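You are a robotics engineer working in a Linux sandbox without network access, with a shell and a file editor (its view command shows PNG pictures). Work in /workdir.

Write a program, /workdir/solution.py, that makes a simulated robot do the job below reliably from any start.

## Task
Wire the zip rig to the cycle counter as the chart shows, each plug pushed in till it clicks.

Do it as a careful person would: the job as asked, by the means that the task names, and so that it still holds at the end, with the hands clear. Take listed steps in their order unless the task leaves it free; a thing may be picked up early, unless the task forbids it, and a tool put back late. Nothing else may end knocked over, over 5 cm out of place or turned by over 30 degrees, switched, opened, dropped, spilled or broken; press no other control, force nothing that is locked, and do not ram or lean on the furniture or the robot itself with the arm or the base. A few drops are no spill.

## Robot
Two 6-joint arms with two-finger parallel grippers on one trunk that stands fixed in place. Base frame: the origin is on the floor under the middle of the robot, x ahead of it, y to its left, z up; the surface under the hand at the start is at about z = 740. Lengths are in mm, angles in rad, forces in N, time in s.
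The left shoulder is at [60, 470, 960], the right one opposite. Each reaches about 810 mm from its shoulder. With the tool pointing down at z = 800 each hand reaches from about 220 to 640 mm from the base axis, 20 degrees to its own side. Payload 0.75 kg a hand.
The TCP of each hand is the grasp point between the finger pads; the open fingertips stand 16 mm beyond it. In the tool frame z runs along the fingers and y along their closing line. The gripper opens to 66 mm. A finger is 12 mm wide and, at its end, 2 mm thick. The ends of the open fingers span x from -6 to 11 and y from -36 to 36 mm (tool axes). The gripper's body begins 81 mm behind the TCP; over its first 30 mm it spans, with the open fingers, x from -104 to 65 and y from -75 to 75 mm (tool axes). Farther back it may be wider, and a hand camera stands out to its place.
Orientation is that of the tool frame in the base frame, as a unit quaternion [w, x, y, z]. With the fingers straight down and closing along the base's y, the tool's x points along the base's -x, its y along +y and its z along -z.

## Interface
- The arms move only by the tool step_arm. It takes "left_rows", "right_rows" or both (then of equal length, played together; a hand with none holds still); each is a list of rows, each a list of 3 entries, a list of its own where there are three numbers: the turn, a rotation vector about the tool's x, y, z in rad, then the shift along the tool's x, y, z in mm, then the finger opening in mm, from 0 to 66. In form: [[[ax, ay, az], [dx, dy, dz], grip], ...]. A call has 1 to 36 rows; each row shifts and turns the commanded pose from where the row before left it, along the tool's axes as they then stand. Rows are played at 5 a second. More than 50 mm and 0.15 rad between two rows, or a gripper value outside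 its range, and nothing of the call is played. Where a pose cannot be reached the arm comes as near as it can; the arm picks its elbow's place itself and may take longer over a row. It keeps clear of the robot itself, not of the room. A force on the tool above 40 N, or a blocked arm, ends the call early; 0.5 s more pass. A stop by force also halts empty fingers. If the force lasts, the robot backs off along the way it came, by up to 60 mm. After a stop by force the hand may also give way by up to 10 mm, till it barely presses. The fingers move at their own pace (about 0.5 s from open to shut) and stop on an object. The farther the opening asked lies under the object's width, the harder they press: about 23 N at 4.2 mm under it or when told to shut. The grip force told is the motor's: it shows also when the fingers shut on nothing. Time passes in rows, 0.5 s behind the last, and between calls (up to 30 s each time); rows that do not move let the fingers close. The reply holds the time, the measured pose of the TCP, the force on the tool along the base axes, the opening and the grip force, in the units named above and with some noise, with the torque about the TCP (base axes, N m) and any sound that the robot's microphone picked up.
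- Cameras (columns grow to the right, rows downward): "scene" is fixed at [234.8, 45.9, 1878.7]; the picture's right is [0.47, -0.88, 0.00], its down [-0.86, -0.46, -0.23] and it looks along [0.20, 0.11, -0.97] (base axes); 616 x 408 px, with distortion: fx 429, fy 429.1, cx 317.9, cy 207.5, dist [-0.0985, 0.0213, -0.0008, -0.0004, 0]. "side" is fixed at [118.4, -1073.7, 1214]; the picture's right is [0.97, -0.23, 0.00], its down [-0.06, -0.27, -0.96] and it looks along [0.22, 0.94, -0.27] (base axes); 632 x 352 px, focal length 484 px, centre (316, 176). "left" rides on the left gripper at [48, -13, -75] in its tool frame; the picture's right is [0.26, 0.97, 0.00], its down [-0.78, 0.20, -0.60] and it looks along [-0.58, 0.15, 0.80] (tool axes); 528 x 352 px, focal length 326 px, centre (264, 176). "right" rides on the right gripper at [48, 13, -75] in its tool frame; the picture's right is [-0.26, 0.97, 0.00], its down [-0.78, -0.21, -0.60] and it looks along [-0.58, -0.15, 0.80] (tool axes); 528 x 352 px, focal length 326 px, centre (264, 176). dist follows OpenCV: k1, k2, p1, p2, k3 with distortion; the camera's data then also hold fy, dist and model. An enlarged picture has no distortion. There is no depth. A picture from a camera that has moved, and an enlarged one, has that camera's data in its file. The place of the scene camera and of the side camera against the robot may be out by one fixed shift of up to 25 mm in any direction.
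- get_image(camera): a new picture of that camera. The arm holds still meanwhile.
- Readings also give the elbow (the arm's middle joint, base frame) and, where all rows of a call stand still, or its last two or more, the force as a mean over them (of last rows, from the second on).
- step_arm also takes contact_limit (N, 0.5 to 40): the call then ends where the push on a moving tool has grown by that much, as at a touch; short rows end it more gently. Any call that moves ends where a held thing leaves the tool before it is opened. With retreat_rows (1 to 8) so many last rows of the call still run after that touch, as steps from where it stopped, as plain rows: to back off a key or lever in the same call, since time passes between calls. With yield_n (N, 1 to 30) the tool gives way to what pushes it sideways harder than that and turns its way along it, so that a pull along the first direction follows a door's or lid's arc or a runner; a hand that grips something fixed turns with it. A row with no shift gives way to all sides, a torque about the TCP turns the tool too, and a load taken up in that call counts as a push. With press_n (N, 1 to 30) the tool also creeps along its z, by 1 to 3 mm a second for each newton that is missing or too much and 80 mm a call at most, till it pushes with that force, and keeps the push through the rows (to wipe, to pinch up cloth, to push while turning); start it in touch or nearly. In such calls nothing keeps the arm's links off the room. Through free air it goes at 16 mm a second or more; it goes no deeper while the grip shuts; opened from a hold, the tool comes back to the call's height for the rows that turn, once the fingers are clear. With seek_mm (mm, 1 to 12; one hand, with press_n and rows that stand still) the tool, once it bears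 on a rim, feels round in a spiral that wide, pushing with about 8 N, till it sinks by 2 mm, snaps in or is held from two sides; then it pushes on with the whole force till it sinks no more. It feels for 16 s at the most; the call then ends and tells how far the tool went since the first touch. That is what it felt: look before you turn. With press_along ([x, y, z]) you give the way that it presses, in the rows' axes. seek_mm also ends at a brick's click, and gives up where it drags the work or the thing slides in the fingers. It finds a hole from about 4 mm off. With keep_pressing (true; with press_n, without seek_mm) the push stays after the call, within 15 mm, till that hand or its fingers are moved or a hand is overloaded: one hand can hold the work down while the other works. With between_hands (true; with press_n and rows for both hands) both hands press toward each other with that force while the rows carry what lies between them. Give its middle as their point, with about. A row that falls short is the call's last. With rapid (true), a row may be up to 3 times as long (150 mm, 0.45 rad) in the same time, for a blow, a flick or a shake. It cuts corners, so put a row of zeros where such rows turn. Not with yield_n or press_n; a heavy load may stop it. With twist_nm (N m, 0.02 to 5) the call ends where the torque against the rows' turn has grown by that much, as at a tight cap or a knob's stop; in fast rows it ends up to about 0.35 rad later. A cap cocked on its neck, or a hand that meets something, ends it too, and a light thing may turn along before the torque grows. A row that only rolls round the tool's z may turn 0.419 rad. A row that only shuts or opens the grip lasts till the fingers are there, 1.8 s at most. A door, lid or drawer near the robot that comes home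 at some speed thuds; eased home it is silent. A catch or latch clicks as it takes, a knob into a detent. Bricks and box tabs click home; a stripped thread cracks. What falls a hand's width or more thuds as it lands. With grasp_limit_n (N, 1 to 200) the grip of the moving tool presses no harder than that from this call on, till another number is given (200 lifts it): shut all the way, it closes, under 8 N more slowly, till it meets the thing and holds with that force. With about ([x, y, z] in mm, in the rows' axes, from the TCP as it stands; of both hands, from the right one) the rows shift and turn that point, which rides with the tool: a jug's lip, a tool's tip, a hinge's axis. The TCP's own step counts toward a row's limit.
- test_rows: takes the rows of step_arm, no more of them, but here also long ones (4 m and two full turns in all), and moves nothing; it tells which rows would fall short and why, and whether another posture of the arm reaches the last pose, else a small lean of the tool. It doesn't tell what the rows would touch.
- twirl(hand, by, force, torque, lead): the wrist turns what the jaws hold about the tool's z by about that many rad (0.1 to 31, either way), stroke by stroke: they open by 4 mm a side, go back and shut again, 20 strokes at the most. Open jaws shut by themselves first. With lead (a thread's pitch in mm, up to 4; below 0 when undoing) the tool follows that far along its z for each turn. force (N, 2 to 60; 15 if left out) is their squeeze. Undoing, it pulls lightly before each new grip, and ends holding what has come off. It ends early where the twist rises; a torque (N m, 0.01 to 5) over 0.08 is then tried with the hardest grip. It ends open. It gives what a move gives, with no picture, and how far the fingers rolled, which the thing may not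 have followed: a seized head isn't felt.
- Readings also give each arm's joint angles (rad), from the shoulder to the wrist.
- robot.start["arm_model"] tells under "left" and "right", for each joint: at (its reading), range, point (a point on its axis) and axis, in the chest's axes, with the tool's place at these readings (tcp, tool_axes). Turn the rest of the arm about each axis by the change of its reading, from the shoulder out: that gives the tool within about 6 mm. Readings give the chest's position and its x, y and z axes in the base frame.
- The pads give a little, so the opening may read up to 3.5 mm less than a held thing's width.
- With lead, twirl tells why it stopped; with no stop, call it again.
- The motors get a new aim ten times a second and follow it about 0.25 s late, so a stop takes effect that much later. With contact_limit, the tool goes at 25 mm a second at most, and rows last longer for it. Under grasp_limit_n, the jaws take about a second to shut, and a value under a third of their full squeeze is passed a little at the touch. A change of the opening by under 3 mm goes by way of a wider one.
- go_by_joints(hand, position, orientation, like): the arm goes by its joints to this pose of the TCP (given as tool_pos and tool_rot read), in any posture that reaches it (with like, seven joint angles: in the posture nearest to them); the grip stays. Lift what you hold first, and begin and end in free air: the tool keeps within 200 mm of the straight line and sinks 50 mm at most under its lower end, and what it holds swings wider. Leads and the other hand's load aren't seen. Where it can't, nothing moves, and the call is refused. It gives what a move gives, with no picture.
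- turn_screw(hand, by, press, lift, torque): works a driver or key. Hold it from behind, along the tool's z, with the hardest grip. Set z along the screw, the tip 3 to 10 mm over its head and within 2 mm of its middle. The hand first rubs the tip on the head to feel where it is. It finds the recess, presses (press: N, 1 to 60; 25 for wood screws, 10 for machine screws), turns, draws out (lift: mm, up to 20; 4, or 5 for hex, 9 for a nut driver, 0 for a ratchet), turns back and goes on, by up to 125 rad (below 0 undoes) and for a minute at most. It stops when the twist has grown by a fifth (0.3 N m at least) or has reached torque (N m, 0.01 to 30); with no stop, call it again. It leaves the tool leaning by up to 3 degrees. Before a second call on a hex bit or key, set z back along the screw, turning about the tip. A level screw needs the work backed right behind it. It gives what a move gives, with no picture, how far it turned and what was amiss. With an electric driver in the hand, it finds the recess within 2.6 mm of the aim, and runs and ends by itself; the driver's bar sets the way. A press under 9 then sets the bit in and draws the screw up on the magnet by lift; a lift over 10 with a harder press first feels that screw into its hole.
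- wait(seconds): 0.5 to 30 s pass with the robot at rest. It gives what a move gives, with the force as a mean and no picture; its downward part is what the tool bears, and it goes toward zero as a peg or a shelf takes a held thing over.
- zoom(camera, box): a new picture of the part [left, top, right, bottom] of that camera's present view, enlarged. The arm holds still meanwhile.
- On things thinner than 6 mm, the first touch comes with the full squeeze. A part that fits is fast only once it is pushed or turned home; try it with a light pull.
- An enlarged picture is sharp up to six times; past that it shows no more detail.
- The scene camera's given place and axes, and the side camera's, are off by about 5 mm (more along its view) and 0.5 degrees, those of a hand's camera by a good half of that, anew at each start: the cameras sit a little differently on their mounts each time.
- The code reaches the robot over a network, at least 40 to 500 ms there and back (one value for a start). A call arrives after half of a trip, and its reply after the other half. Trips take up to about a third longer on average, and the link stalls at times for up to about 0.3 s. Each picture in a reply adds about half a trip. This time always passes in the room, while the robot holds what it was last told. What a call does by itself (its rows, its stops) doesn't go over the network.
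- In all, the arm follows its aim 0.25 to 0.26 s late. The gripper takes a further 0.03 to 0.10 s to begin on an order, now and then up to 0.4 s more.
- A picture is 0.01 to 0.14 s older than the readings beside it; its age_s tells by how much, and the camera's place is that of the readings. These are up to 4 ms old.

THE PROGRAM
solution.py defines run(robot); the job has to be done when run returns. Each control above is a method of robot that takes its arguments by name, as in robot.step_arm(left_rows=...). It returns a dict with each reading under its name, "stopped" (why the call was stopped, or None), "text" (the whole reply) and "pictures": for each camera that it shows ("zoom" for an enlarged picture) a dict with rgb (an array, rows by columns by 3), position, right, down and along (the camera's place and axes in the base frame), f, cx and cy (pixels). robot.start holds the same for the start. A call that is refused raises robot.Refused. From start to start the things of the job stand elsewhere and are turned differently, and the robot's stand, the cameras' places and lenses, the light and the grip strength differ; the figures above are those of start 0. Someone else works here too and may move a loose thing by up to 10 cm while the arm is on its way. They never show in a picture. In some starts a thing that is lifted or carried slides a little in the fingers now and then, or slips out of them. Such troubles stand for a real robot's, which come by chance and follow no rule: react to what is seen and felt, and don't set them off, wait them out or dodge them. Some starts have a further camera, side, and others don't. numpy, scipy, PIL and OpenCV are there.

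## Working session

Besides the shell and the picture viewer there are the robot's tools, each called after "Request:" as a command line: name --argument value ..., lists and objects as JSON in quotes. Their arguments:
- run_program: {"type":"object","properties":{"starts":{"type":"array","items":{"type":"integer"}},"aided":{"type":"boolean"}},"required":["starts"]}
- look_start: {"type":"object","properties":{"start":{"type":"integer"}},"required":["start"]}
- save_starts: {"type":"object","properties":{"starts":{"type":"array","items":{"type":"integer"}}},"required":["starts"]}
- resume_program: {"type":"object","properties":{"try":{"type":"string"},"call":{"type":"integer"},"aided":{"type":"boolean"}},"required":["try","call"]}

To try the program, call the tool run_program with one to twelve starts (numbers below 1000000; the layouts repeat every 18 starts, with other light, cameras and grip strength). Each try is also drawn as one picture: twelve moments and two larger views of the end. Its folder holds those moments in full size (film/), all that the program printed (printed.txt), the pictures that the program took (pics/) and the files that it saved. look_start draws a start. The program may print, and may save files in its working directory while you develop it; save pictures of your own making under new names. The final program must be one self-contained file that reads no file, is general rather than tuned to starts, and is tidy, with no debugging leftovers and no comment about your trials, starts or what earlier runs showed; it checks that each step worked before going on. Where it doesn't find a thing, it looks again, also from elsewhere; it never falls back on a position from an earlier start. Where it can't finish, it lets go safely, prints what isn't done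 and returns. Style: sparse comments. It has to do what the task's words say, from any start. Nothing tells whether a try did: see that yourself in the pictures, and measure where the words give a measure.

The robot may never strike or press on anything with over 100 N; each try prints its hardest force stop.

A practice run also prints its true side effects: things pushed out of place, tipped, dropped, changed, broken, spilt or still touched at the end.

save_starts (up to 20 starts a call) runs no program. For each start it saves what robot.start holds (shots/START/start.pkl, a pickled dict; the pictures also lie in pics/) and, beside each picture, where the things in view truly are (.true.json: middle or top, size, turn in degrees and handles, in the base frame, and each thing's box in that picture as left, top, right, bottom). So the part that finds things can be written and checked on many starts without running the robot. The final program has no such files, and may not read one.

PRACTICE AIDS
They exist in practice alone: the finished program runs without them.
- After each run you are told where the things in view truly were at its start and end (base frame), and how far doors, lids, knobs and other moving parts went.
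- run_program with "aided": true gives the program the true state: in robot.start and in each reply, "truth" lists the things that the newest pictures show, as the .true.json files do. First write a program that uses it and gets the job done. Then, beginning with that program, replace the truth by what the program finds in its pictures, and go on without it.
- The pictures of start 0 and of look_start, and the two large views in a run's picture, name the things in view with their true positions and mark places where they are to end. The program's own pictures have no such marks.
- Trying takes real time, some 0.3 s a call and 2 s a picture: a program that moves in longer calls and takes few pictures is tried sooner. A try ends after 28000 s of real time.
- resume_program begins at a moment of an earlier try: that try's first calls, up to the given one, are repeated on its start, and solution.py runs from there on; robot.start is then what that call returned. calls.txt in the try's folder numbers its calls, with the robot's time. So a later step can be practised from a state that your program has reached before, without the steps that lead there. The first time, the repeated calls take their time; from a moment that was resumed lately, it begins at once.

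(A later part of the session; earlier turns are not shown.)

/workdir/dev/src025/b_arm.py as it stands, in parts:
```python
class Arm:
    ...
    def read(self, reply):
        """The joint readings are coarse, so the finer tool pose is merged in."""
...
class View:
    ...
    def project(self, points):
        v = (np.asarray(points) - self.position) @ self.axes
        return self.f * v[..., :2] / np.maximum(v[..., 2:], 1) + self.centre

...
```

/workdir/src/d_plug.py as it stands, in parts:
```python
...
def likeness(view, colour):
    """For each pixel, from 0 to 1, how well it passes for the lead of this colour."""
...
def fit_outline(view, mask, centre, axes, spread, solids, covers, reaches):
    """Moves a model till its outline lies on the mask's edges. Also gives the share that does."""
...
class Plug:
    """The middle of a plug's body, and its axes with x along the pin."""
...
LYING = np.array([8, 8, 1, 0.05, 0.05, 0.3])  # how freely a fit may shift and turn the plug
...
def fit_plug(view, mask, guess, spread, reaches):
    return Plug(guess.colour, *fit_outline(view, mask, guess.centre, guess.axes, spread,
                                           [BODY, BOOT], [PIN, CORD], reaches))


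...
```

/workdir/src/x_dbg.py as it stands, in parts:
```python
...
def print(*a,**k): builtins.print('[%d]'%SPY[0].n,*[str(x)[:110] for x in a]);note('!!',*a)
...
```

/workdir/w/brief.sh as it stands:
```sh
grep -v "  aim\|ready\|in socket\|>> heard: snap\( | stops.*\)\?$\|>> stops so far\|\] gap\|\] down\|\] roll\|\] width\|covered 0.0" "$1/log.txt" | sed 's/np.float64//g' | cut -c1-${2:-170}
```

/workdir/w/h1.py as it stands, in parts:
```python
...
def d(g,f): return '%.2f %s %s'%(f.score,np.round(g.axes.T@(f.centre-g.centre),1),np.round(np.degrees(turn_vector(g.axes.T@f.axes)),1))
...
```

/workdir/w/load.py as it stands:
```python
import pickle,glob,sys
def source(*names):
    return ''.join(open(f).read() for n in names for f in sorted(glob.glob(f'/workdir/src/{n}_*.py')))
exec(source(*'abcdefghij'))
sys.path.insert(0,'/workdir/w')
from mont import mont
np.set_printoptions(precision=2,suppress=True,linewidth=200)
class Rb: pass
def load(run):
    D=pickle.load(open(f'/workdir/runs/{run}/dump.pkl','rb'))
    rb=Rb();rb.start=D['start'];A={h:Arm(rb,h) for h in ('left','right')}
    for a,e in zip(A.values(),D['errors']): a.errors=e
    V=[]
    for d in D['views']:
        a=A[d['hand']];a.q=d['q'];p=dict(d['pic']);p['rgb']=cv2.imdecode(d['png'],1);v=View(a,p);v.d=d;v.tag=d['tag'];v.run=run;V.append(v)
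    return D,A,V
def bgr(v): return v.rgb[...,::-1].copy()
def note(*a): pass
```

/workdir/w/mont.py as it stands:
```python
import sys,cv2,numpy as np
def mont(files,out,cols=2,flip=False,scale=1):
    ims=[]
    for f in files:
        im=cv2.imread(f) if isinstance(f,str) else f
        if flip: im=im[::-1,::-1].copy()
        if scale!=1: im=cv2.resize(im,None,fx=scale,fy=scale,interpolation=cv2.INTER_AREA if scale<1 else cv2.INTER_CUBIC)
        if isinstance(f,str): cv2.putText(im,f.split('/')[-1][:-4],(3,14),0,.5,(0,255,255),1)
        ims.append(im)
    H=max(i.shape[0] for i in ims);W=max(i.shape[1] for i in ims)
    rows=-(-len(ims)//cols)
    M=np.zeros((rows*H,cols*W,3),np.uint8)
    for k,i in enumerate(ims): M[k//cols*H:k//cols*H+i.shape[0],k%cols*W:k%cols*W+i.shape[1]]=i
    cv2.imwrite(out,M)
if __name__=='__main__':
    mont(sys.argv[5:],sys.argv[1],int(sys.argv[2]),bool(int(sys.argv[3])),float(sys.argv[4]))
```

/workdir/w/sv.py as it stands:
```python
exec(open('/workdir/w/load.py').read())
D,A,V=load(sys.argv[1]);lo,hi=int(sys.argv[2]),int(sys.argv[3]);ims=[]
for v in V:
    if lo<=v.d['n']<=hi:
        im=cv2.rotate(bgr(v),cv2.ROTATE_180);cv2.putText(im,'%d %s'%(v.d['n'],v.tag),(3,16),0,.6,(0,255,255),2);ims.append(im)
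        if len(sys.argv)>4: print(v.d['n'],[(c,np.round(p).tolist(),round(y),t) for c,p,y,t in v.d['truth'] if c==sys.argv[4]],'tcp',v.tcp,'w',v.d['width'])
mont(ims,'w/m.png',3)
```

```bash
cd /workdir; sh w/brief.sh runs/029_start102 200 | head -150
```

```text
[41] sightings left 3 9
[68] sightings right 0 8
[71] chart right 0 20 True ['red', 'yellow', 'green', 'white', 'orange', 'yellow', 'white', 'red', 'orange', 'green']
[103] [('yellow', [256.0, -154.0, 747.0], -95, (1.0)), ('white', [378.0, -189.0, 747.0], -100, (1.0)), ('orange', [413.0, -273.0, 747.0], -102, (1.0)), ('red', [462.0, -371.0, 747.0], -88, (0.97)), ('
[103] == 4 orange [446.8 372.9 746.8] 88 [521.6 142.7 780. ]
[109] grip left 0 [38.  0.] True 1.39 clutter 0.0 False
[110] pre 1.0 [446.4 374.  746.4] [-1.3  0.8 -0.4] 1.19
[113] back 25
[118] hold 0.96 [ 0.6  1.  -0.7] [-0.  -0.4  1.3] ring [-0.  -0.4 -0.7]
[139] == 3 white [399.2 457.8 746.8] 92 [521.9 187.7 780. ]
[146] grip left 0 [30.  0.] True 1.05 clutter 0.0 False
[147] pre 0.89 [397.8 457.5 747.1] [-1.2 -0.5  0.3] 0.88
[154] hold 0.79 [ 0.2  0.6 -0.1] [ 0.4 -1.   1.4] ring [-0.  -0.3 -0.9]
[179] == 4 green [ 509.1 -318.8  746.7] -82 [ 522.  -167.8  780. ]
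[188] grip right 0 [30.  0.] True 1.14 clutter 0.0 False
[189] pre 0.93 [ 508.9 -317.   747.2] [ 0.1 -1.7  0.2] 0.18
[198] hold 0.86 [ 0.4  0.2 -2.4] [ 0.5  0.2 -0.8] ring [0.  0.1 0.2]
[221] == 2 red [ 461.5 -369.1  746.7] -90 [522.2 -77.8 780. ]
[228] grip right 0 [30.  0.] True 1.46 clutter 0.0 False
[229] pre 0.97 [ 461.  -371.7  746.4] [-1.  -2.2 -0.3] -1.09
[236] hold 0.89 [-1.6  0.3  1.2] [ 0.8  0.3 -0.3] ring [ 0.  -0.  -0.2]
[260] == 1 white [ 378.  -189.1  746.9] -100 [522.4 -32.8 780. ]
[267] grip right 0 [30.  0.] True 1.63 clutter 0.0 False
[268] pre 0.36 [ 379.4 -185.4  746. ] [ 1.4  3.7 -0.8] 4.42
[268] !! white plug: it isn't where it was seen
[273] == 1 white [ 375.1 -249.   746.8] -96 [522.4 -32.8 780. ]
[279] grip right 0 [38.  0.] True 4.79 clutter 0.0 False
[280] pre 0.24 [ 374.3 -247.8  748.7] [-1.7  1.1  1.9] -3.23
[280] !! white plug: it isn't where it was seen
[285] == 1 white [ 375.6 -248.7  746.8] -95 [522.4 -32.8 780. ]
[291] grip right 0 [22.  0.] True 8.11 clutter 0.0 False
[292] pre 0.93 [ 375.3 -249.4  748.1] [-0.7 -0.4  1.2] -0.28
[299] hold 1.0 [-1.1  0.3  0.2] [ 0.1  0.4 -1.2] ring [ 0.  -0.4 -1.1]
[326] == 3 orange [ 410.1 -311.6  746.8] -108 [ 522.1 -122.8  780. ]
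[333] grip right 0 [30.  0.] True 1.3 clutter 0.0 False
[334] pre 1.0 [ 409.4 -312.4  746.4] [-1.7 -2.  -0.4] -0.7
[341] hold 0.97 [-1.7  0.4  0.9] [ 1.   0.1 -0.5] ring [ 0.  0. -0.]
[366] == 0 red [336.1 250.7 746.7] 87 [522.7 322.7 780. ]
[376] grip left -29 [0. 0.] False 10.0 clutter 0.0 False
[378] pre 0.86 [330.3 252.9 745.7] [-0.6  0.4 -1. ] 0.39
[384] spot [381.  282.5 747. ] 65.38
[388] laid [0.7 0.6 1.9] 5.0 [ 1.1 -0.8  2.3]
[390] == 0 red [381.  282.5 747. ] 65 [522.7 322.7 780. ]
[397] grip left 0 [22.  0.] True 0.99 clutter 0.0 False
[398] pre 0.68 [384.5 282.1 748. ] [-1.   0.2  1.2] 0.05
[405] hold 0.93 [-1.2  0.8 -0.8] [-0.1  0.2 -0. ] ring [ 0.   0.  -1.1]
[429] == 1 yellow [318.2 490.7 746.7] 85 [522.4 277.7 780. ]
[436] grip left 0 [30.  0.] True 0.74 clutter 0.0 False
[437] pre 0.96 [316.2 492.3 746.1] [-1.9  0.8 -0.6] 1.99
[444] hold 1.0 [-1.   0.9 -0.4] [ 0.2 -0.2  1.6] ring [-0.  -0.3 -0.8]
[471] == 2 green [276.8 346.1 747. ] 138 [522.1 232.7 780. ]
[478] grip left 0 [170.   0.] False 10.67 clutter 0.0 False
[479] pre 0.99 [240.5 319.1 745.7] [-0.8  0.1 -1.3] 0.0
[483] spot [357. 319. 747.] 75.0
[487] laid [-0.8 -2.2  2.2] 13.1 [ 0.9 -0.2  3.5]
[489] == 2 green [357. 319. 747.] 75 [522.1 232.7 780. ]
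[496] grip left 0 [30.  0.] True 0.89 clutter 0.0 False
[497] pre 0.79 [340.3 323.7 749.4] [-0.7 -0.2  2.1] -2.32
[500] !! green plug: the fingers didn't close on it alone
[506] == 2 green [341.3 324.1 747.3] 52 [522.1 232.7 780. ]
[512] grip left 0 [22.  0.] True 4.25 clutter 0.0 False
[513] pre 0.38 [339.  322.2 752.1] [-1.4 -2.   4.9] 1.64
[513] !! green plug: it isn't where it was seen
[518] == 2 green [341.7 324.  747.2] 51 [522.1 232.7 780. ]
[524] grip left 0 [30.  8.] True 8.49 clutter 0.0 False
[525] pre 0.76 [340.9 324.9 748.6] [-0.3  1.   1.4] -1.63
[528] !! green plug: the fingers didn't close on it alone
[567] == 2 green [341.7 324.5 747.2] 49 [522.1 232.7 780. ]
[575] grip left -29 [0. 0.] False 10.0 clutter 0.0 False
[577] pre 0.93 [340.4 323.2 750. ] [-1.2 -0.8  2.7] -1.02
[581] slide
[583] spot [387. 324. 747.] 51.23
[587] laid [ 0.1 -0.1  1.2] 2.6 [1.9 0.3 4.1]
[589] == 2 green [387. 324. 747.] 51 [522.1 232.7 780. ]
[596] grip left -29 [0. 0.] False 10.0 clutter 0.0 False
[598] pre 1.0 [382.6 319.3 749.7] [-0.6 -1.   2.5] -2.86
[602] slide
[604] spot [285.  290.3 747. ] 40.0
[608] laid [0.5 0.1 1.5] 4.5 [ 0.9 -1.3  4.5]
[610] == 2 green [285.  290.3 747. ] 40 [522.1 232.7 780. ]
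[617] grip left -29 [0. 0.] False 10.0 clutter 0.0 False
[619] pre 1.0 [288.5 294.3 748.3] [-0.6  0.4  1.1] -1.07
[624] spot [339.  293.9 747. ] 40.31
[630] laid [-1.8  1.7  0.4] 4.0 [0.4 2.4 2.8]
[665] == 2 green [334.3 296.1 747.3] 31 [522.1 232.7 780. ]
[673] grip left -29 [0. 0.] False 10.0 clutter 0.0 False
[675] pre 1.0 [334.1 295.6 748.8] [-0.4 -0.4  1.6] -2.41
[679] slide
[681] spot [405. 326. 747.] 40.0
[685] laid [-0.7  0.   2. ] 3.7 [ 0.6 -1.3  2.9]
[687] == 2 green [405. 326. 747.] 40 [522.1 232.7 780. ]
[694] grip left -29 [0. 0.] False 10.0 clutter 0.0 False
[696] pre 1.0 [397.4 321.4 749.4] [-0.6  0.2  2.2] -1.49
[700] slide
[702] spot [285.  291.2 747. ] 40.0
[706] laid [0.9 0.3 1.9] 3.7 [ 0.5 -1.3  6.3]
[708] == 2 green [285.  291.2 747. ] 40 [522.1 232.7 780. ]
[715] grip left -29 [0. 0.] False 10.0 clutter 0.0 False
[717] pre 1.0 [287.1 296.2 748.5] [-0.8  0.6  1.3] -1.77
[722] spot [303.  265.6 747. ] 44.26
[726] laid [-1.3  1.4  0.5] 3.2 [-1.1  2.5  4.1]
[728] == 0 yellow [ 254.2 -152.5  746.6] -75 [522.5  12.2 780. ]
[739] grip left 0 [22. -8.] True 3.91 clutter 0.0 False
[740] pre 1.0 [ 253.5 -153.   747.8] [-2.   2.1  1. ] 0.03
[748] hold 0.98 [-0.1  1.  -1.8] [ 1.8 -0.8  0.9] ring [ 0.   0.1 -1.2]
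[1379] !! seated [True, True, False, True, True, True, True, True, True, True] cpu 57.42
```

```bash
cd /workdir; python3 w/sv.py 029_start102 470 580 green | cut -c1-220; grep -n "width\|down" runs/029_start102/log.txt | sed -n 17,30p
```

```text
475 [('green', [231.0, 324.0, 747.0], 161, 90), ('green', [516.0, -165.0, 780.0], 0, 90)] tcp [ 258.3   322.73 1000.03] w 66.1
479 [('green', [231.0, 324.0, 747.0], 161, 90), ('green', [516.0, -165.0, 780.0], 0, 90)] tcp [249.37 316.16 794.52] w 22.9
493 [('green', [346.0, 333.0, 750.0], 54, 88), ('green', [516.0, -165.0, 780.0], 0, 90)] tcp [300.4  295.01 998.68] w 65.8
497 [('green', [346.0, 333.0, 750.0], 54, 88), ('green', [516.0, -165.0, 780.0], 0, 90)] tcp [327.5  305.89 791.58] w 22.9
506 [('green', [347.0, 334.0, 750.0], 53, 89), ('green', [516.0, -165.0, 780.0], 0, 90)] tcp [309.63 297.72 998.4 ] w 65.3
509 [('green', [347.0, 334.0, 750.0], 53, 89), ('green', [516.0, -165.0, 780.0], 0, 90)] tcp [286.85 300.62 998.83] w 65.3
513 [('green', [347.0, 334.0, 750.0], 53, 89), ('green', [516.0, -165.0, 780.0], 0, 90)] tcp [327.67 310.64 791.98] w 23.0
518 [('green', [347.0, 334.0, 750.0], 53, 89), ('green', [516.0, -165.0, 780.0], 0, 90)] tcp [300.81 288.77 998.22] w 66.1
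521 [('green', [347.0, 334.0, 750.0], 53, 89), ('green', [516.0, -165.0, 780.0], 0, 90)] tcp [285.76 300.35 998.33] w 66.1
525 [('green', [347.0, 334.0, 750.0], 53, 89), ('green', [516.0, -165.0, 780.0], 0, 90)] tcp [330.63 302.04 791.58] w 23.2
534 [('green', [347.0, 334.0, 750.0], 52, 89), ('green', [516.0, -165.0, 780.0], 0, 90)] tcp [311.46 296.08 997.79] w 65.3
537 [('green', [347.0, 334.0, 750.0], 52, 89), ('green', [516.0, -165.0, 780.0], 0, 90)] tcp [331.18 111.93 997.85] w 65.3
540 [('green', [347.0, 334.0, 750.0], 52, 89), ('green', [516.0, -165.0, 780.0], 0, 90)] tcp [330.91 219.71 997.55] w 65.3
543 [('green', [347.0, 334.0, 750.0], 52, 89), ('green', [516.0, -165.0, 780.0], 0, 90)] tcp [329.58 330.47 998.32] w 65.3
546 [('green', [347.0, 334.0, 750.0], 52, 89), ('green', [516.0, -165.0, 780.0], 0, 90)] tcp [330.69 439.65 998.85] w 65.3
549 [('green', [347.0, 334.0, 750.0], 52, 89), ('green', [516.0, -165.0, 780.0], 0, 90)] tcp [330.36 551.63 997.29] w 65.3
555 [('green', [347.0, 334.0, 750.0], 52, 89), ('green', [516.0, -165.0, 780.0], 0, 90)] tcp [266.25  -0.8  985.5 ] w 65.8
558 [('green', [347.0, 334.0, 750.0], 52, 89), ('green', [516.0, -165.0, 780.0], 0, 90)] tcp [ 329.94 -110.81  999.18] w 65.8
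561 [('green', [347.0, 334.0, 750.0], 52, 89), ('green', [516.0, -165.0, 780.0], 0, 90)] tcp [ 328.26 -220.47  997.81] w 65.8
564 [('green', [347.0, 334.0, 750.0], 52, 89), ('green', [516.0, -165.0, 780.0], 0, 90)] tcp [ 328.91 -330.64  997.75] w 65.8
567 [('green', [347.0, 334.0, 750.0], 52, 89), ('green', [516.0, -165.0, 780.0], 0, 90)] tcp [ 328.4  -441.09  998.4 ] w 65.8
572 [('green', [347.0, 334.0, 750.0], 52, 89), ('green', [516.0, -165.0, 780.0], 0, 90)] tcp [285.37 302.8  998.8 ] w 65.3
577 [('green', [347.0, 334.0, 750.0], 52, 89), ('green', [516.0, -165.0, 780.0], 0, 90)] tcp [325.01 300.53 792.84] w 22.9
218:[439] down [ 0.2 -0.2  0.1] [ 0.  -4.5  9.8]
219:[440] width 13.2
248:[481] down [-0.3 -0.6  0.5] [ 1.3 -1.4  4.1]
249:[482] width 13.1
256:[499] down [ 0.7 -0.4  0.8] [ 1.2 -2.   3.4]
257:[500] width 18.6
267:[527] down [-0.1 -0.7  0.5] [ 1.2 -2.6  3.7]
268:[528] width 18.3
274:[580] down [ 0.5 -0.3  0.1] [ 2.  -0.6  4.3]
275:[581] width 2.6
283:[601] down [-1.3  0.9  0.6] [ 0.4 -0.1  2.8]
284:[602] width 4.5
292:[622] down [0.1 0.5 0.9] [ 0.7 -0.1  4.4]
293:[623] width 4.0
```

View /workdir/w/m.png

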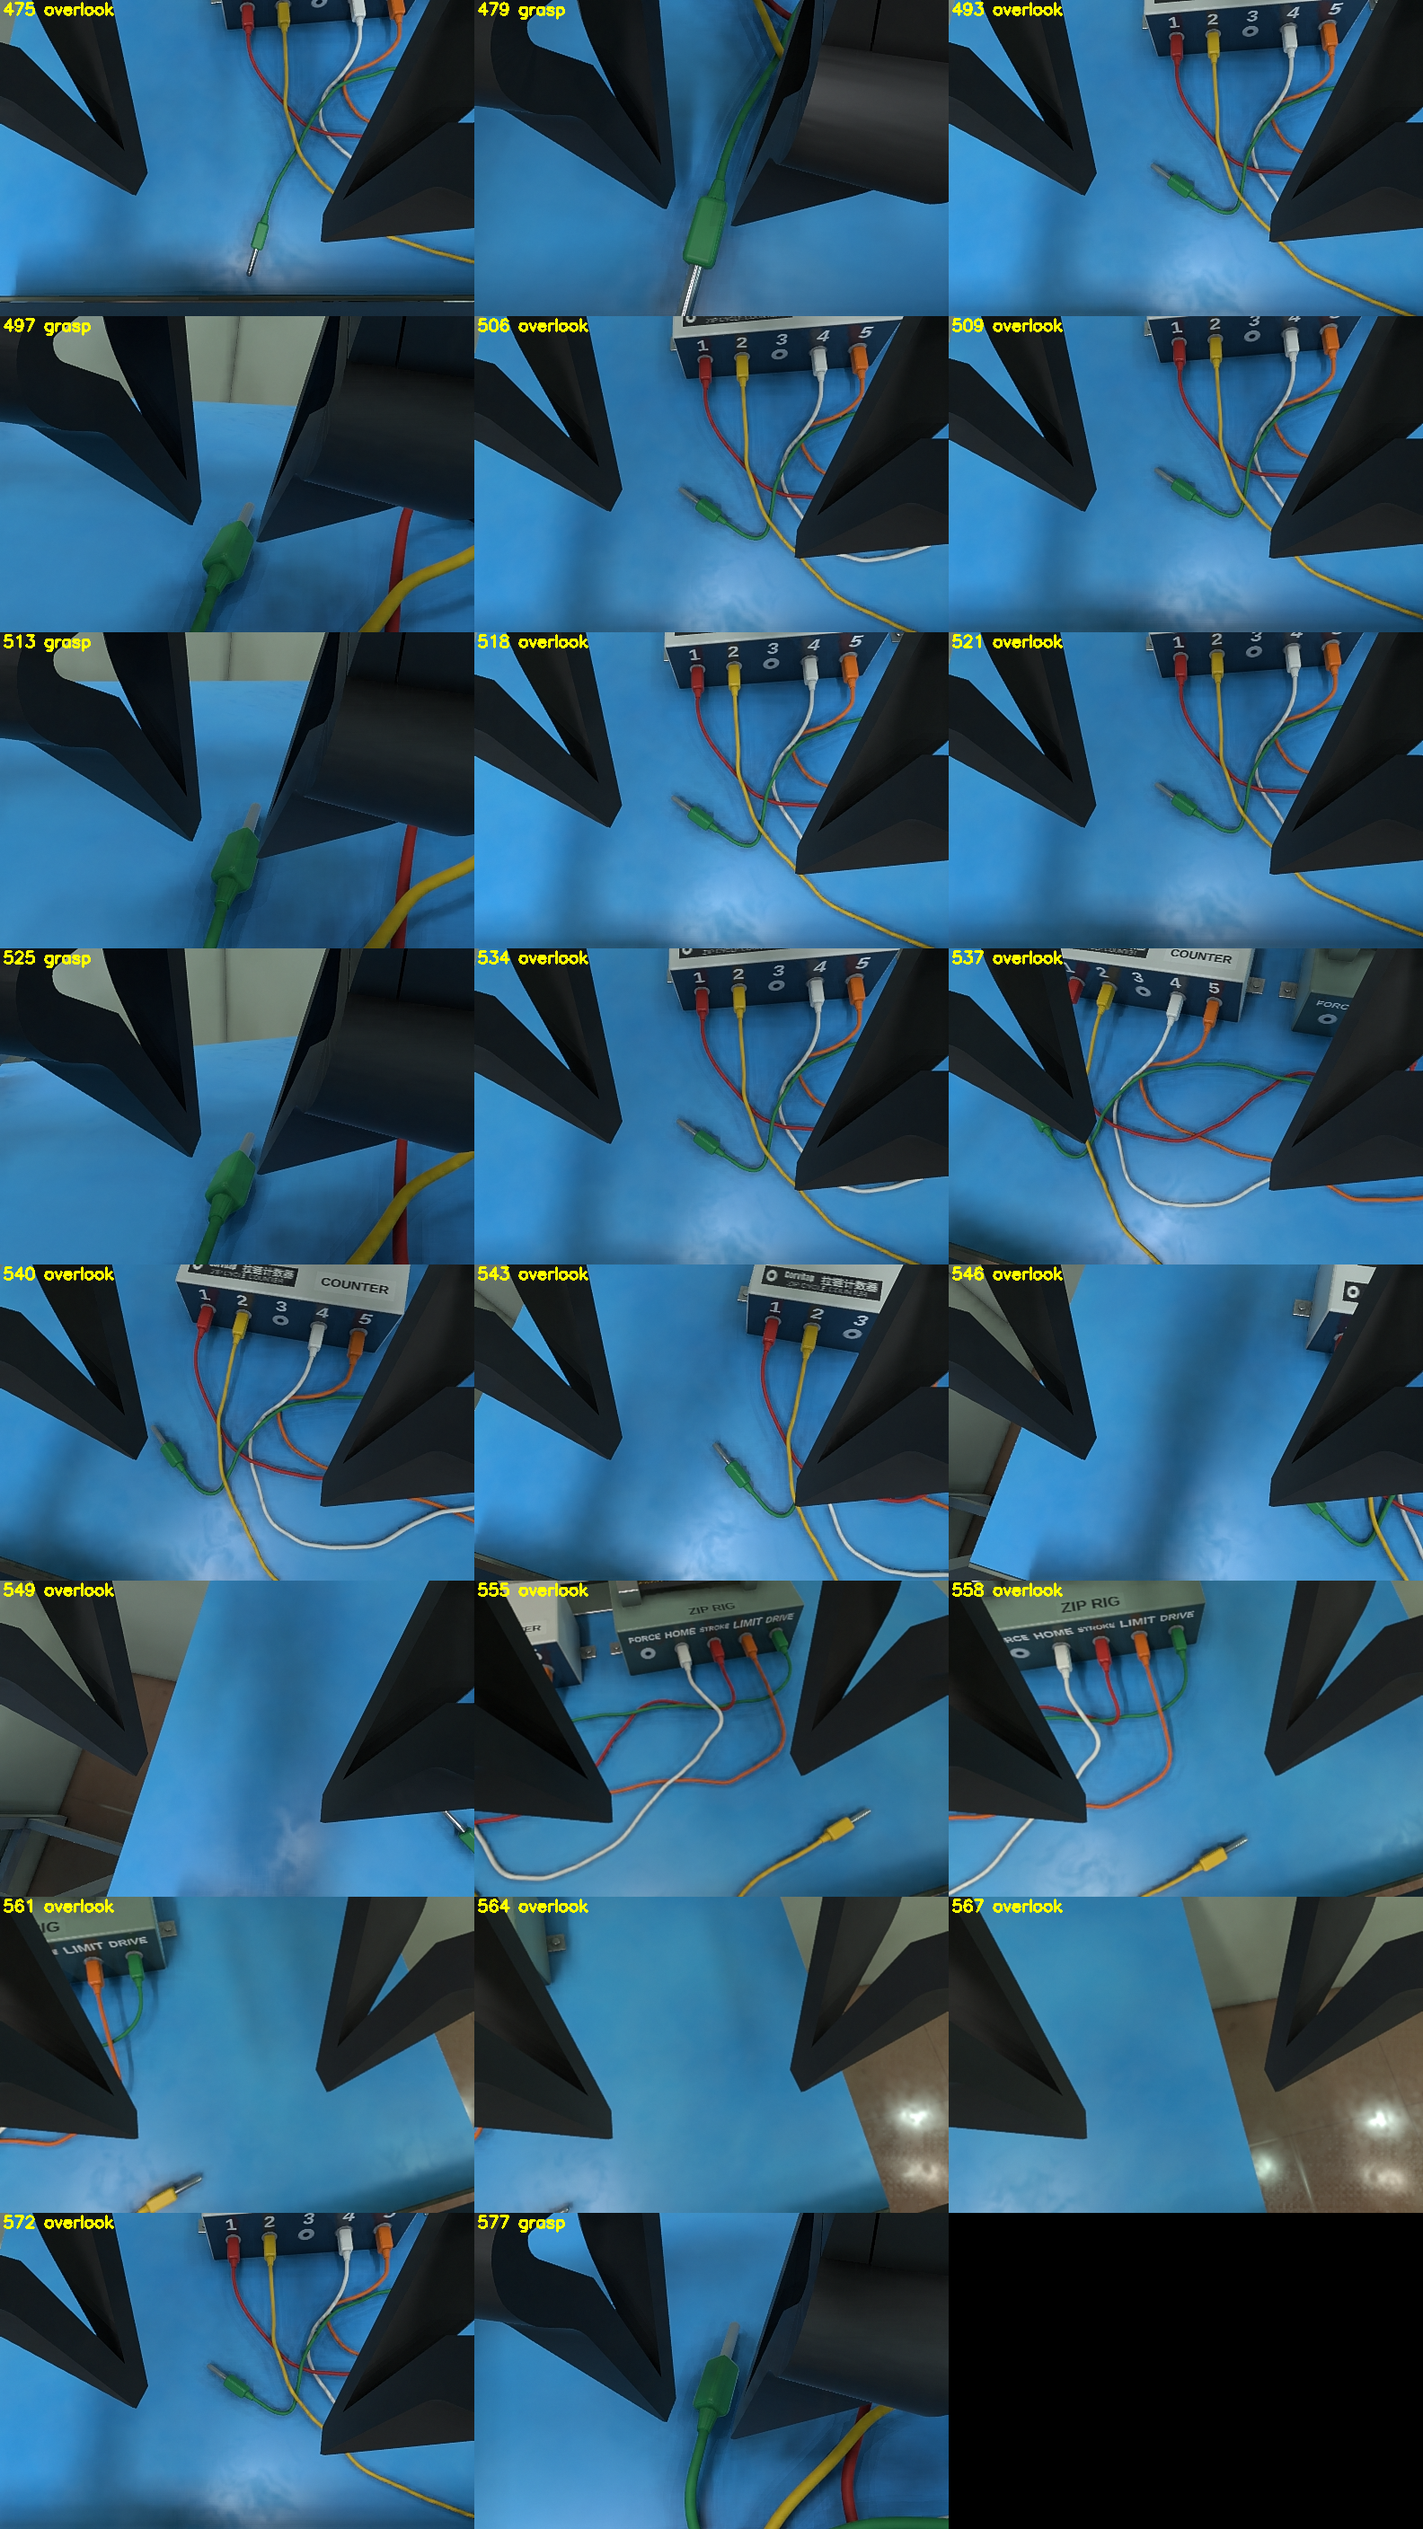

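```bash
cd /workdir; python3 w/sv.py 029_start102 262 293 white | cut -c1-220
```

```text
264 [('white', [517.0, 190.0, 780.0], -1, 90), ('white', [374.0, -255.0, 747.0], -96, 90)] tcp [ 319.51 -167.02  999.96] w 65.7
268 [('white', [517.0, 190.0, 780.0], -1, 90), ('white', [374.0, -255.0, 747.0], -96, 90)] tcp [ 382.53 -165.01  790.79] w 23.1
273 [('white', [517.0, 190.0, 780.0], -1, 90), ('white', [374.0, -255.0, 747.0], -96, 90)] tcp [ 352.88 -142.03  998.91] w 65.5
276 [('white', [517.0, 190.0, 780.0], -1, 90), ('white', [374.0, -255.0, 747.0], -96, 90)] tcp [ 316.94 -227.05  998.14] w 65.5
280 [('white', [517.0, 190.0, 780.0], -1, 90), ('white', [374.0, -255.0, 747.0], -96, 90)] tcp [ 380.09 -218.8   787.12] w 23.2
285 [('white', [517.0, 190.0, 780.0], -1, 90), ('white', [374.0, -255.0, 747.0], -96, 90)] tcp [ 351.28 -196.18 1000.07] w 66.2
288 [('white', [517.0, 190.0, 780.0], -1, 90), ('white', [374.0, -255.0, 747.0], -96, 90)] tcp [ 316.67 -225.69  997.44] w 66.2
292 [('white', [517.0, 190.0, 780.0], -1, 90), ('white', [374.0, -255.0, 747.0], -96, 90)] tcp [ 377.7  -232.32  791.45] w 23.0
```

View /workdir/w/m.png

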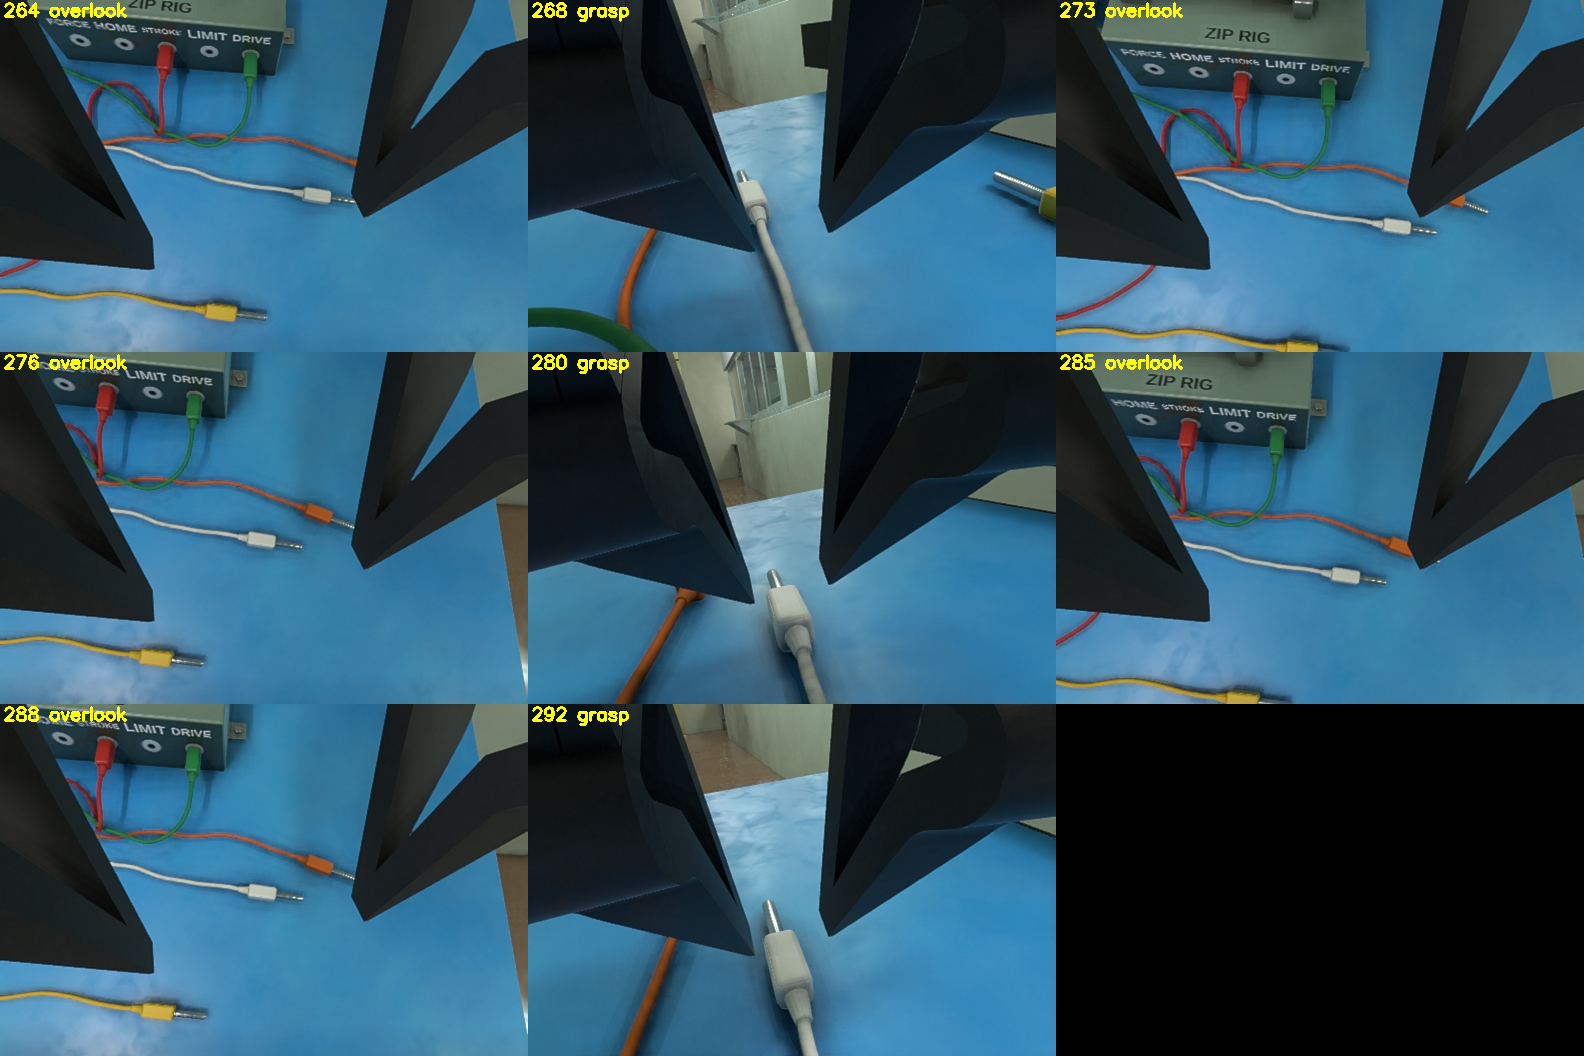

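```bash
cd /workdir; cat > w/s3.py <<'E'
exec(open('/workdir/w/load.py').read())
D,A,V=load('029_start102');ims=[]
for v in V:
    if v.d['n'] in (280,292,147):
        m=likeness(v,'white');plug=Plug(**v.d['loc']['plug'])
        f=fit_plug(v,m,plug,LYING*[1,1,2,2,2,1],(8,6,4,2,1,.6));print(f.score,f.centre,f.yaw)
        im=bgr(v);e,c,ms=fit_outline.last
        for (x,y),cc in zip(e,c): cv2.circle(im,(int(x),int(y)),1,(0,255,0) if cc>.4 else (0,0,255),-1)
        ims+=[im,np.uint8(np.dstack([m]*3)*255)]
        px=v.project(plug.centre).astype(int)
        hsv=cv2.cvtColor(np.float32(v.rgb),cv2.COLOR_RGB2HSV)
        print(px);print(hsv[px[1],px[0]-36:px[0]+37:4].T.round(2))
mont(ims,'w/m.png',2)
E
python3 w/s3.py
```

```text
0.8888888888888888 [397.81 457.51 747.12] 92.58350252467774
[268  89]
[[206.73 207.   206.67 206.58 205.45 206.25 196.67 172.94 150.   155.   152.31 147.27 152.73 163.64 160.   183.75 207.14 206.6  207.33]
 [  0.72   0.72   0.73   0.73   0.73   0.86   0.3    0.12   0.08   0.08   0.09   0.07   0.07   0.07   0.08   0.11   0.7    0.71   0.69]
 [153.   138.   124.   108.    90.    56.   119.   137.   152.   150.   151.   153.   154.   156.   157.   152.   120.   137.   147.  ]]
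0.24324324324324326 [ 374.3  -247.78  748.74] -99.48875116976896
[267  85]
[[202.03 200.53 202.19 200.77 162.86 120.   111.43 120.   120.   108.   114.55 120.   138.46 182.73 194.   195.79 198.26 198.89 199.67]
 [  0.47   0.47   0.46   0.36   0.05   0.04   0.06   0.06   0.06   0.08   0.08   0.08   0.11   0.19   0.24   0.29   0.33   0.36   0.39]
 [168.   162.   159.   145.   141.   132.   127.   127.   129.   127.   131.   141.   119.   113.   123.   132.   139.   150.   157.  ]]
0.925 [ 375.32 -249.38  748.06] -96.40418670496435
[269  85]
[[202.41 202.78 202.31 200.69 126.    98.57  94.29  94.29  92.    94.29  98.57  96.   115.38 171.   201.67 202.5  203.33 203.   202.26]
 [  0.53   0.52   0.53   0.44   0.06   0.08   0.08   0.08   0.09   0.08   0.09   0.09   0.1    0.17   0.5    0.49   0.5    0.52   0.53]
 [158.   151.   146.   131.   165.   172.   171.   170.   168.   165.   162.   160.   136.   117.    72.    98.   108.   115.   116.  ]]
```

View /workdir/w/m.png

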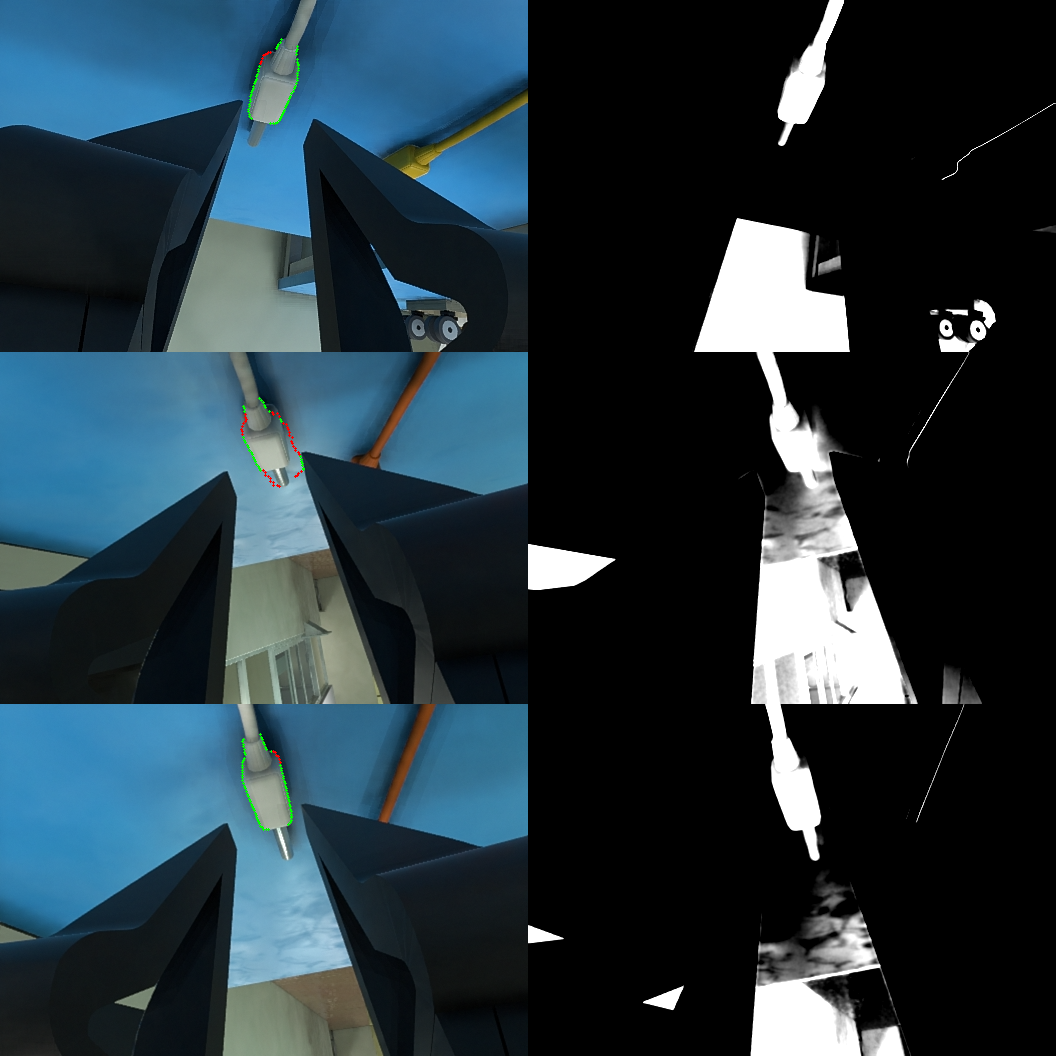

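```bash
cd /workdir; cat w/ps.py; python3 w/ps.py '029*' | cut -c1-200 | tail -130
```

```text
import re,glob,sys,numpy as np
rows=[]
for pat in sys.argv[1:]:
  for d in sorted(glob.glob('runs/'+pat)):
    f=glob.glob(d+'/log.txt') or [d+'/printed.txt']
    cur=None;arm=None;mouth=None;roll=None;tilt=None;hold=None
    for l in open(f[0]):
        num=lambda s:[float(x) for x in re.findall(r'-?\d+\.?\d*(?:e-?\d+)?',s)]
        if '] == ' in l: mouth=num(l.split('[')[-1]);col=l.split()[3]
        if '] grip ' in l: arm=l.split()[2];tilt=num(l.split('[')[2])[:2]
        if '] roll ' in l: roll=float(l.split()[2])
        if '] hold ' in l: hold=num(l.split('hold')[1])
        if 'ready' in l:
            cur=dict(run=d[5:],n=int(num(l)[0]),arm=arm,y=mouth[1],x=mouth[0],roll=roll,tilt=tilt,steps=[],stop=False,snap=False,col=col,hold=hold,ready=num(l.split('ready')[1]));rows.append(cur)
        if '  aim' in l and cur: cur['steps'].append(num(l.split('aim')[1]))
        if 'heard: snap' in l and cur: cur['snap']=True
        if 'stopped in row' in l and cur and int(num(l)[0])-cur['n']<len(cur['steps'])+3: cur['stop']=True
for r in rows:
    S=np.array(r['steps']);r['S']=S
    r['fmax']=S[:,1].max();r['Fmax']=np.linalg.norm(S[:,9:12],axis=1).max()
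    r['rim']=int(((S[:,2]<3)).sum())
    r['fin']=S[S[:,2]>8][0,1] if (S[:,2]>8).any() else -1
if __name__=='__main__':
  for arm in ('left','right'):
    R=[r for r in rows if r['arm']==arm]
    print(arm,len(R),'fmax',np.bincount([int(r['fmax']/2) for r in R]),'Fmax',np.percentile([r['Fmax'] for r in R],[10,50,90,100]).round(),'rim',np.bincount([r['rim'] for r in R]),'stops',sum(r['stop'] for r in R),'nosnap',sum(not r['snap'] for r in R))
  for r in rows:
    if r['Fmax']>31 or r['stop'] or r['rim']>2 or not r['snap']: print(r['run'],r['n'],r['arm'],r['col'],r['x'],r['y'],'roll',r['roll'],r['tilt'],'fmax',r['fmax'],'F',round(r['Fmax']),'rim',r['rim'],'stop' if r['stop'] else '','' if r['snap'] else 'NOSNAP',r['hold'][0],r['hold'][-2:],r['ready'][:3])
left 68 fmax [ 0  0  0  0  3 10 13 17 11  8  6] Fmax [24. 29. 35. 39.] rim [47  7  8  2  1  2  1] stops 3 nosnap 3
right 45 fmax [ 0  0  0  0  0  9 14 14  5  3] Fmax [27. 34. 38. 40.] rim [28  5  4  6  1  1] stops 6 nosnap 1
029_start100 161 left white 514.9 241.6 roll 0.0 [30.0, 0.0] fmax 20.0 F 32 rim 0   0.84 [-0.5, -0.5] [-0.3, 0.6, 0.1]
029_start100 206 left white 519.1 21.3 roll 0.0 [38.0, 8.0] fmax 12.0 F 34 rim 0   0.68 [-0.3, -1.1] [0.2, 0.8, -1.7]
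029_start100 245 right red 519.9 -23.7 roll 0.0 [30.0, 0.0] fmax 12.0 F 33 rim 3   0.82 [0.7, -1.2] [0.0, -0.0, 0.6]
029_start100 286 right yellow 518.3 66.3 roll 25.0 [22.0, -8.0] fmax 12.0 F 40 rim 4 stop  0.96 [0.4, -1.5] [-0.1, -0.4, -0.9]
029_start100 338 right orange 520.7 -68.7 roll 0.0 [30.0, 0.0] fmax 12.0 F 36 rim 3   0.96 [0.4, -1.6] [0.0, -0.4, -0.2]
029_start100 378 right green 521.5 -113.7 roll 0.0 [30.0, 0.0] fmax 16.0 F 38 rim 5   0.92 [0.2, -2.3] [-0.1, 0.2, -0.1]
029_start102 304 right white 522.4 -32.8 roll 0.0 [22.0, 0.0] fmax 14.0 F 34 rim 3   1.0 [-0.4, -1.1] [0.1, -0.3, -0.3]
029_start102 753 left yellow 522.5 12.2 roll -10.0 [22.0, -8.0] fmax 10.0 F 31 rim 3   0.98 [0.1, -1.2] [0.0, -0.9, -0.4]
029_start103 283 left white 523.3 140.8 roll 0.0 [22.0, 15.0] fmax 12.0 F 32 rim 2   0.99 [0.1, -1.1] [-0.4, 0.7, -0.7]
029_start103 343 right white 522.8 -79.2 roll 0.0 [22.0, -15.0] fmax 14.0 F 35 rim 0   0.95 [-0.4, -0.8] [-0.2, 0.1, 0.1]
029_start103 383 right yellow 522.9 -34.2 roll 0.0 [22.0, -15.0] fmax 10.0 F 37 rim 0   0.97 [-0.5, -0.8] [0.3, -0.3, 0.2]
029_start109 292 right white 518.4 -76.5 roll 0.0 [30.0, -8.0] fmax 12.0 F 32 rim 0   0.81 [0.4, -0.3] [-0.7, -1.3, -0.9]
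029_start109 367 right yellow 518.2 -31.5 roll 0.0 [22.0, -15.0] fmax 10.0 F 34 rim 0   1.0 [0.5, -0.3] [0.3, 0.8, 0.3]
029_start111 161 right orange 521.7 -28.5 roll 0.0 [30.0, 0.0] fmax 10.0 F 32 rim 0   0.87 [-1.1, -1.1] [0.2, 0.3, -0.3]
029_start111 245 right green 520.8 -73.5 roll 0.0 [30.0, 0.0] fmax 12.0 F 31 rim 0   0.86 [-0.7, -0.7] [0.1, -0.7, -0.8]
029_start111 302 right yellow 524.3 106.5 roll 35.0 [38.0, -8.0] fmax 12.0 F 32 rim 0 stop  0.69 [-0.0, 0.0] [0.5, -0.6, -1.6]
029_start113 123 left orange 525.5 145.3 roll 0.0 [22.0, 0.0] fmax 16.0 F 36 rim 0  NOSNAP 0.99 [0.0, 0.1] [-0.1, 0.0, 0.4]
029_start113 161 left orange 525.5 145.3 roll 0.0 [22.0, 0.0] fmax 16.0 F 38 rim 5 stop  1.0 [-0.0, 0.2] [1.6, -0.3, 0.4]
029_start113 217 right orange 524.8 -119.5 roll 0.0 [22.0, 0.0] fmax 14.0 F 37 rim 1   0.96 [-0.3, -0.5] [0.7, -0.5, -0.3]
029_start113 263 right white 525.1 -29.5 roll 0.0 [30.0, 0.0] fmax 14.0 F 38 rim 2 stop  0.79 [-0.2, -0.3] [1.4, -0.9, -0.1]
029_start113 362 right green 524.7 -164.5 roll 0.0 [30.0, 0.0] fmax 18.0 F 37 rim 0   0.95 [-0.1, -0.2] [0.3, -0.2, -0.2]
029_start113 402 right yellow 525.2 15.5 roll 10.0 [30.0, 0.0] fmax 12.0 F 34 rim 3   0.94 [0.3, -0.3] [0.6, -1.0, -1.3]
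029_start113 450 left green 525.7 235.3 roll 0.0 [30.0, 0.0] fmax 20.0 F 34 rim 0   0.92 [0.1, 0.2] [1.1, 0.3, 0.3]
029_start113 528 left red 526.0 325.3 roll 0.0 [22.0, 0.0] fmax 20.0 F 39 rim 3 stop  0.91 [0.2, 0.1] [0.9, 1.3, 0.2]
029_start113 577 left yellow 525.9 280.3 roll 0.0 [22.0, 15.0] fmax 20.0 F 38 rim 2  NOSNAP 1.0 [0.1, 0.2] [-0.0, -0.3, 0.6]
029_start113 620 left yellow 525.9 280.3 roll 0.0 [22.0, 15.0] fmax 18.0 F 35 rim 5  NOSNAP 0.98 [-0.0, 0.1] [0.0, 0.4, -0.3]
029_start113 689 left yellow 525.9 280.3 roll 0.0 [30.0, 0.0] fmax 14.0 F 33 rim 0   0.94 [0.1, 0.4] [0.1, 0.9, -0.1]
029_start116 143 left green 522.9 238.3 roll 0.0 [30.0, 0.0] fmax 20.0 F 32 rim 0   0.94 [0.0, -0.6] [-0.3, 0.1, -0.8]
029_start116 223 right red 525.3 -71.4 roll 0.0 [30.0, 0.0] fmax 14.0 F 35 rim 0   0.83 [0.2, -0.5] [0.2, -0.2, 0.3]
029_start116 266 right orange 525.6 -116.4 roll 0.0 [30.0, 0.0] fmax 18.0 F 38 rim 2   0.97 [-0.1, -0.7] [1.2, 0.3, 0.5]
029_start116 308 right white 525.0 -26.4 roll 0.0 [30.0, 0.0] fmax 12.0 F 35 rim 1   0.84 [-0.0, -0.6] [0.0, 0.2, -1.1]
029_start116 369 right green 525.9 -161.4 roll 0.0 [30.0, 0.0] fmax 18.0 F 39 rim 0   0.92 [-0.3, -0.9] [1.2, 0.4, 0.7]
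029_start116 532 right yellow 524.8 18.6 roll 10.0 [30.0, 0.0] fmax 14.0 F 37 rim 0   1.0 [0.5, -0.3] [0.1, 0.1, -0.1]
029_start118 199 right red 520.4 -25.1 roll 0.0 [30.0, 0.0] fmax 16.0 F 34 rim 0   0.84 [0.2, -0.2] [0.8, -0.5, 0.0]
029_start118 242 left white 519.9 19.9 roll 0.0 [38.0, 8.0] fmax 10.0 F 29 rim 6   0.65 [0.5, -0.3] [0.3, 1.0, -0.4]
029_start118 340 left red 513.9 375.7 roll 10.0 [22.0, 0.0] fmax 18.0 F 35 rim 1   0.87 [0.7, -1.0] [0.4, -0.4, 0.3]
029_start118 384 right yellow 519.4 64.9 roll 25.0 [22.0, -8.0] fmax 14.0 F 39 rim 3 stop NOSNAP 0.86 [-0.1, -0.8] [0.6, -0.2, -0.2]
029_start118 422 right yellow 519.4 64.9 roll 25.0 [22.0, -8.0] fmax 14.0 F 37 rim 3 stop  0.94 [0.4, -0.7] [-0.0, -1.8, -2.4]
029_start118 477 right orange 520.9 -70.1 roll 0.0 [30.0, 0.0] fmax 14.0 F 33 rim 0   0.98 [0.3, -0.1] [-0.4, -0.7, -0.2]
029_start118 520 right green 521.4 -115.1 roll 0.0 [30.0, 0.0] fmax 16.0 F 35 rim 0   0.86 [0.4, -0.3] [1.0, -0.4, -0.9]
029_start122 118 left orange 525.2 195.1 roll 0.0 [22.0, -8.0] fmax 14.0 F 34 rim 2   1.0 [0.3, -0.2] [0.2, 0.1, 0.0]
029_start122 159 left white 525.0 240.1 roll 0.0 [30.0, 0.0] fmax 18.0 F 34 rim 0 stop  0.82 [0.5, -0.0] [0.7, -0.5, 0.8]
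029_start122 240 right orange 524.8 -69.9 roll 0.0 [30.0, 0.0] fmax 16.0 F 35 rim 1   0.94 [-0.2, -0.5] [0.4, 0.6, -0.7]
029_start122 280 right red 524.7 -24.9 roll 0.0 [30.0, 0.0] fmax 14.0 F 36 rim 1   0.8 [-0.3, -0.6] [1.3, 0.5, 0.2]
029_start122 340 right white 524.6 20.1 roll 10.0 [30.0, 0.0] fmax 12.0 F 36 rim 2   0.81 [-0.1, -0.5] [0.6, -0.8, -1.3]
029_start122 388 right yellow 524.5 65.1 roll 30.0 [30.0, -15.0] fmax 14.0 F 29 rim 0 stop  0.91 [-0.0, -0.8] [0.7, 0.0, 0.3]
029_start122 471 left yellow 524.6 330.1 roll 0.0 [22.0, 8.0] fmax 16.0 F 35 rim 0   0.92 [0.3, 0.3] [0.5, 2.0, -1.0]
029_start125 259 left orange 513.9 -20.1 roll -10.0 [30.0, 0.0] fmax 10.0 F 33 rim 0   0.87 [0.2, -0.4] [0.2, -0.1, -0.8]
029_start125 339 left white 514.2 69.9 roll 0.0 [38.0, 0.0] fmax 14.0 F 33 rim 2   0.66 [0.2, -0.4] [0.8, 0.2, 1.2]
029_start125 384 left red 514.1 24.9 roll 0.0 [30.0, 0.0] fmax 12.0 F 33 rim 0   0.83 [0.3, -0.5] [1.0, 0.5, -0.2]
029_start132 315 right orange 571.5 -28.0 roll 10.0 [30.0, 0.0] fmax 10.0 F 36 rim 0   0.94 [-0.6, -0.9] [0.5, -0.2, -0.3]
029_start132 354 right white 572.9 62.0 roll 35.0 [30.0, 0.0] fmax 10.0 F 33 rim 0   0.67 [-1.2, -1.3] [0.2, -0.2, 0.0]
029_start132 393 left red 572.2 17.0 roll 0.0 [38.0, 0.0] fmax 14.0 F 34 rim 4   0.78 [-0.1, -0.1] [0.4, 0.6, -1.3]
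029_start132 437 right green 570.7 -73.0 roll 0.0 [22.0, 0.0] fmax 12.0 F 40 rim 2   0.98 [-0.3, -0.8] [0.4, -2.4, -1.3]
029_start132 480 left yellow 573.6 107.0 roll 0.0 [30.0, 0.0] fmax 16.0 F 34 rim 0   0.82 [0.0, -0.0] [0.1, 0.1, -0.9]
```

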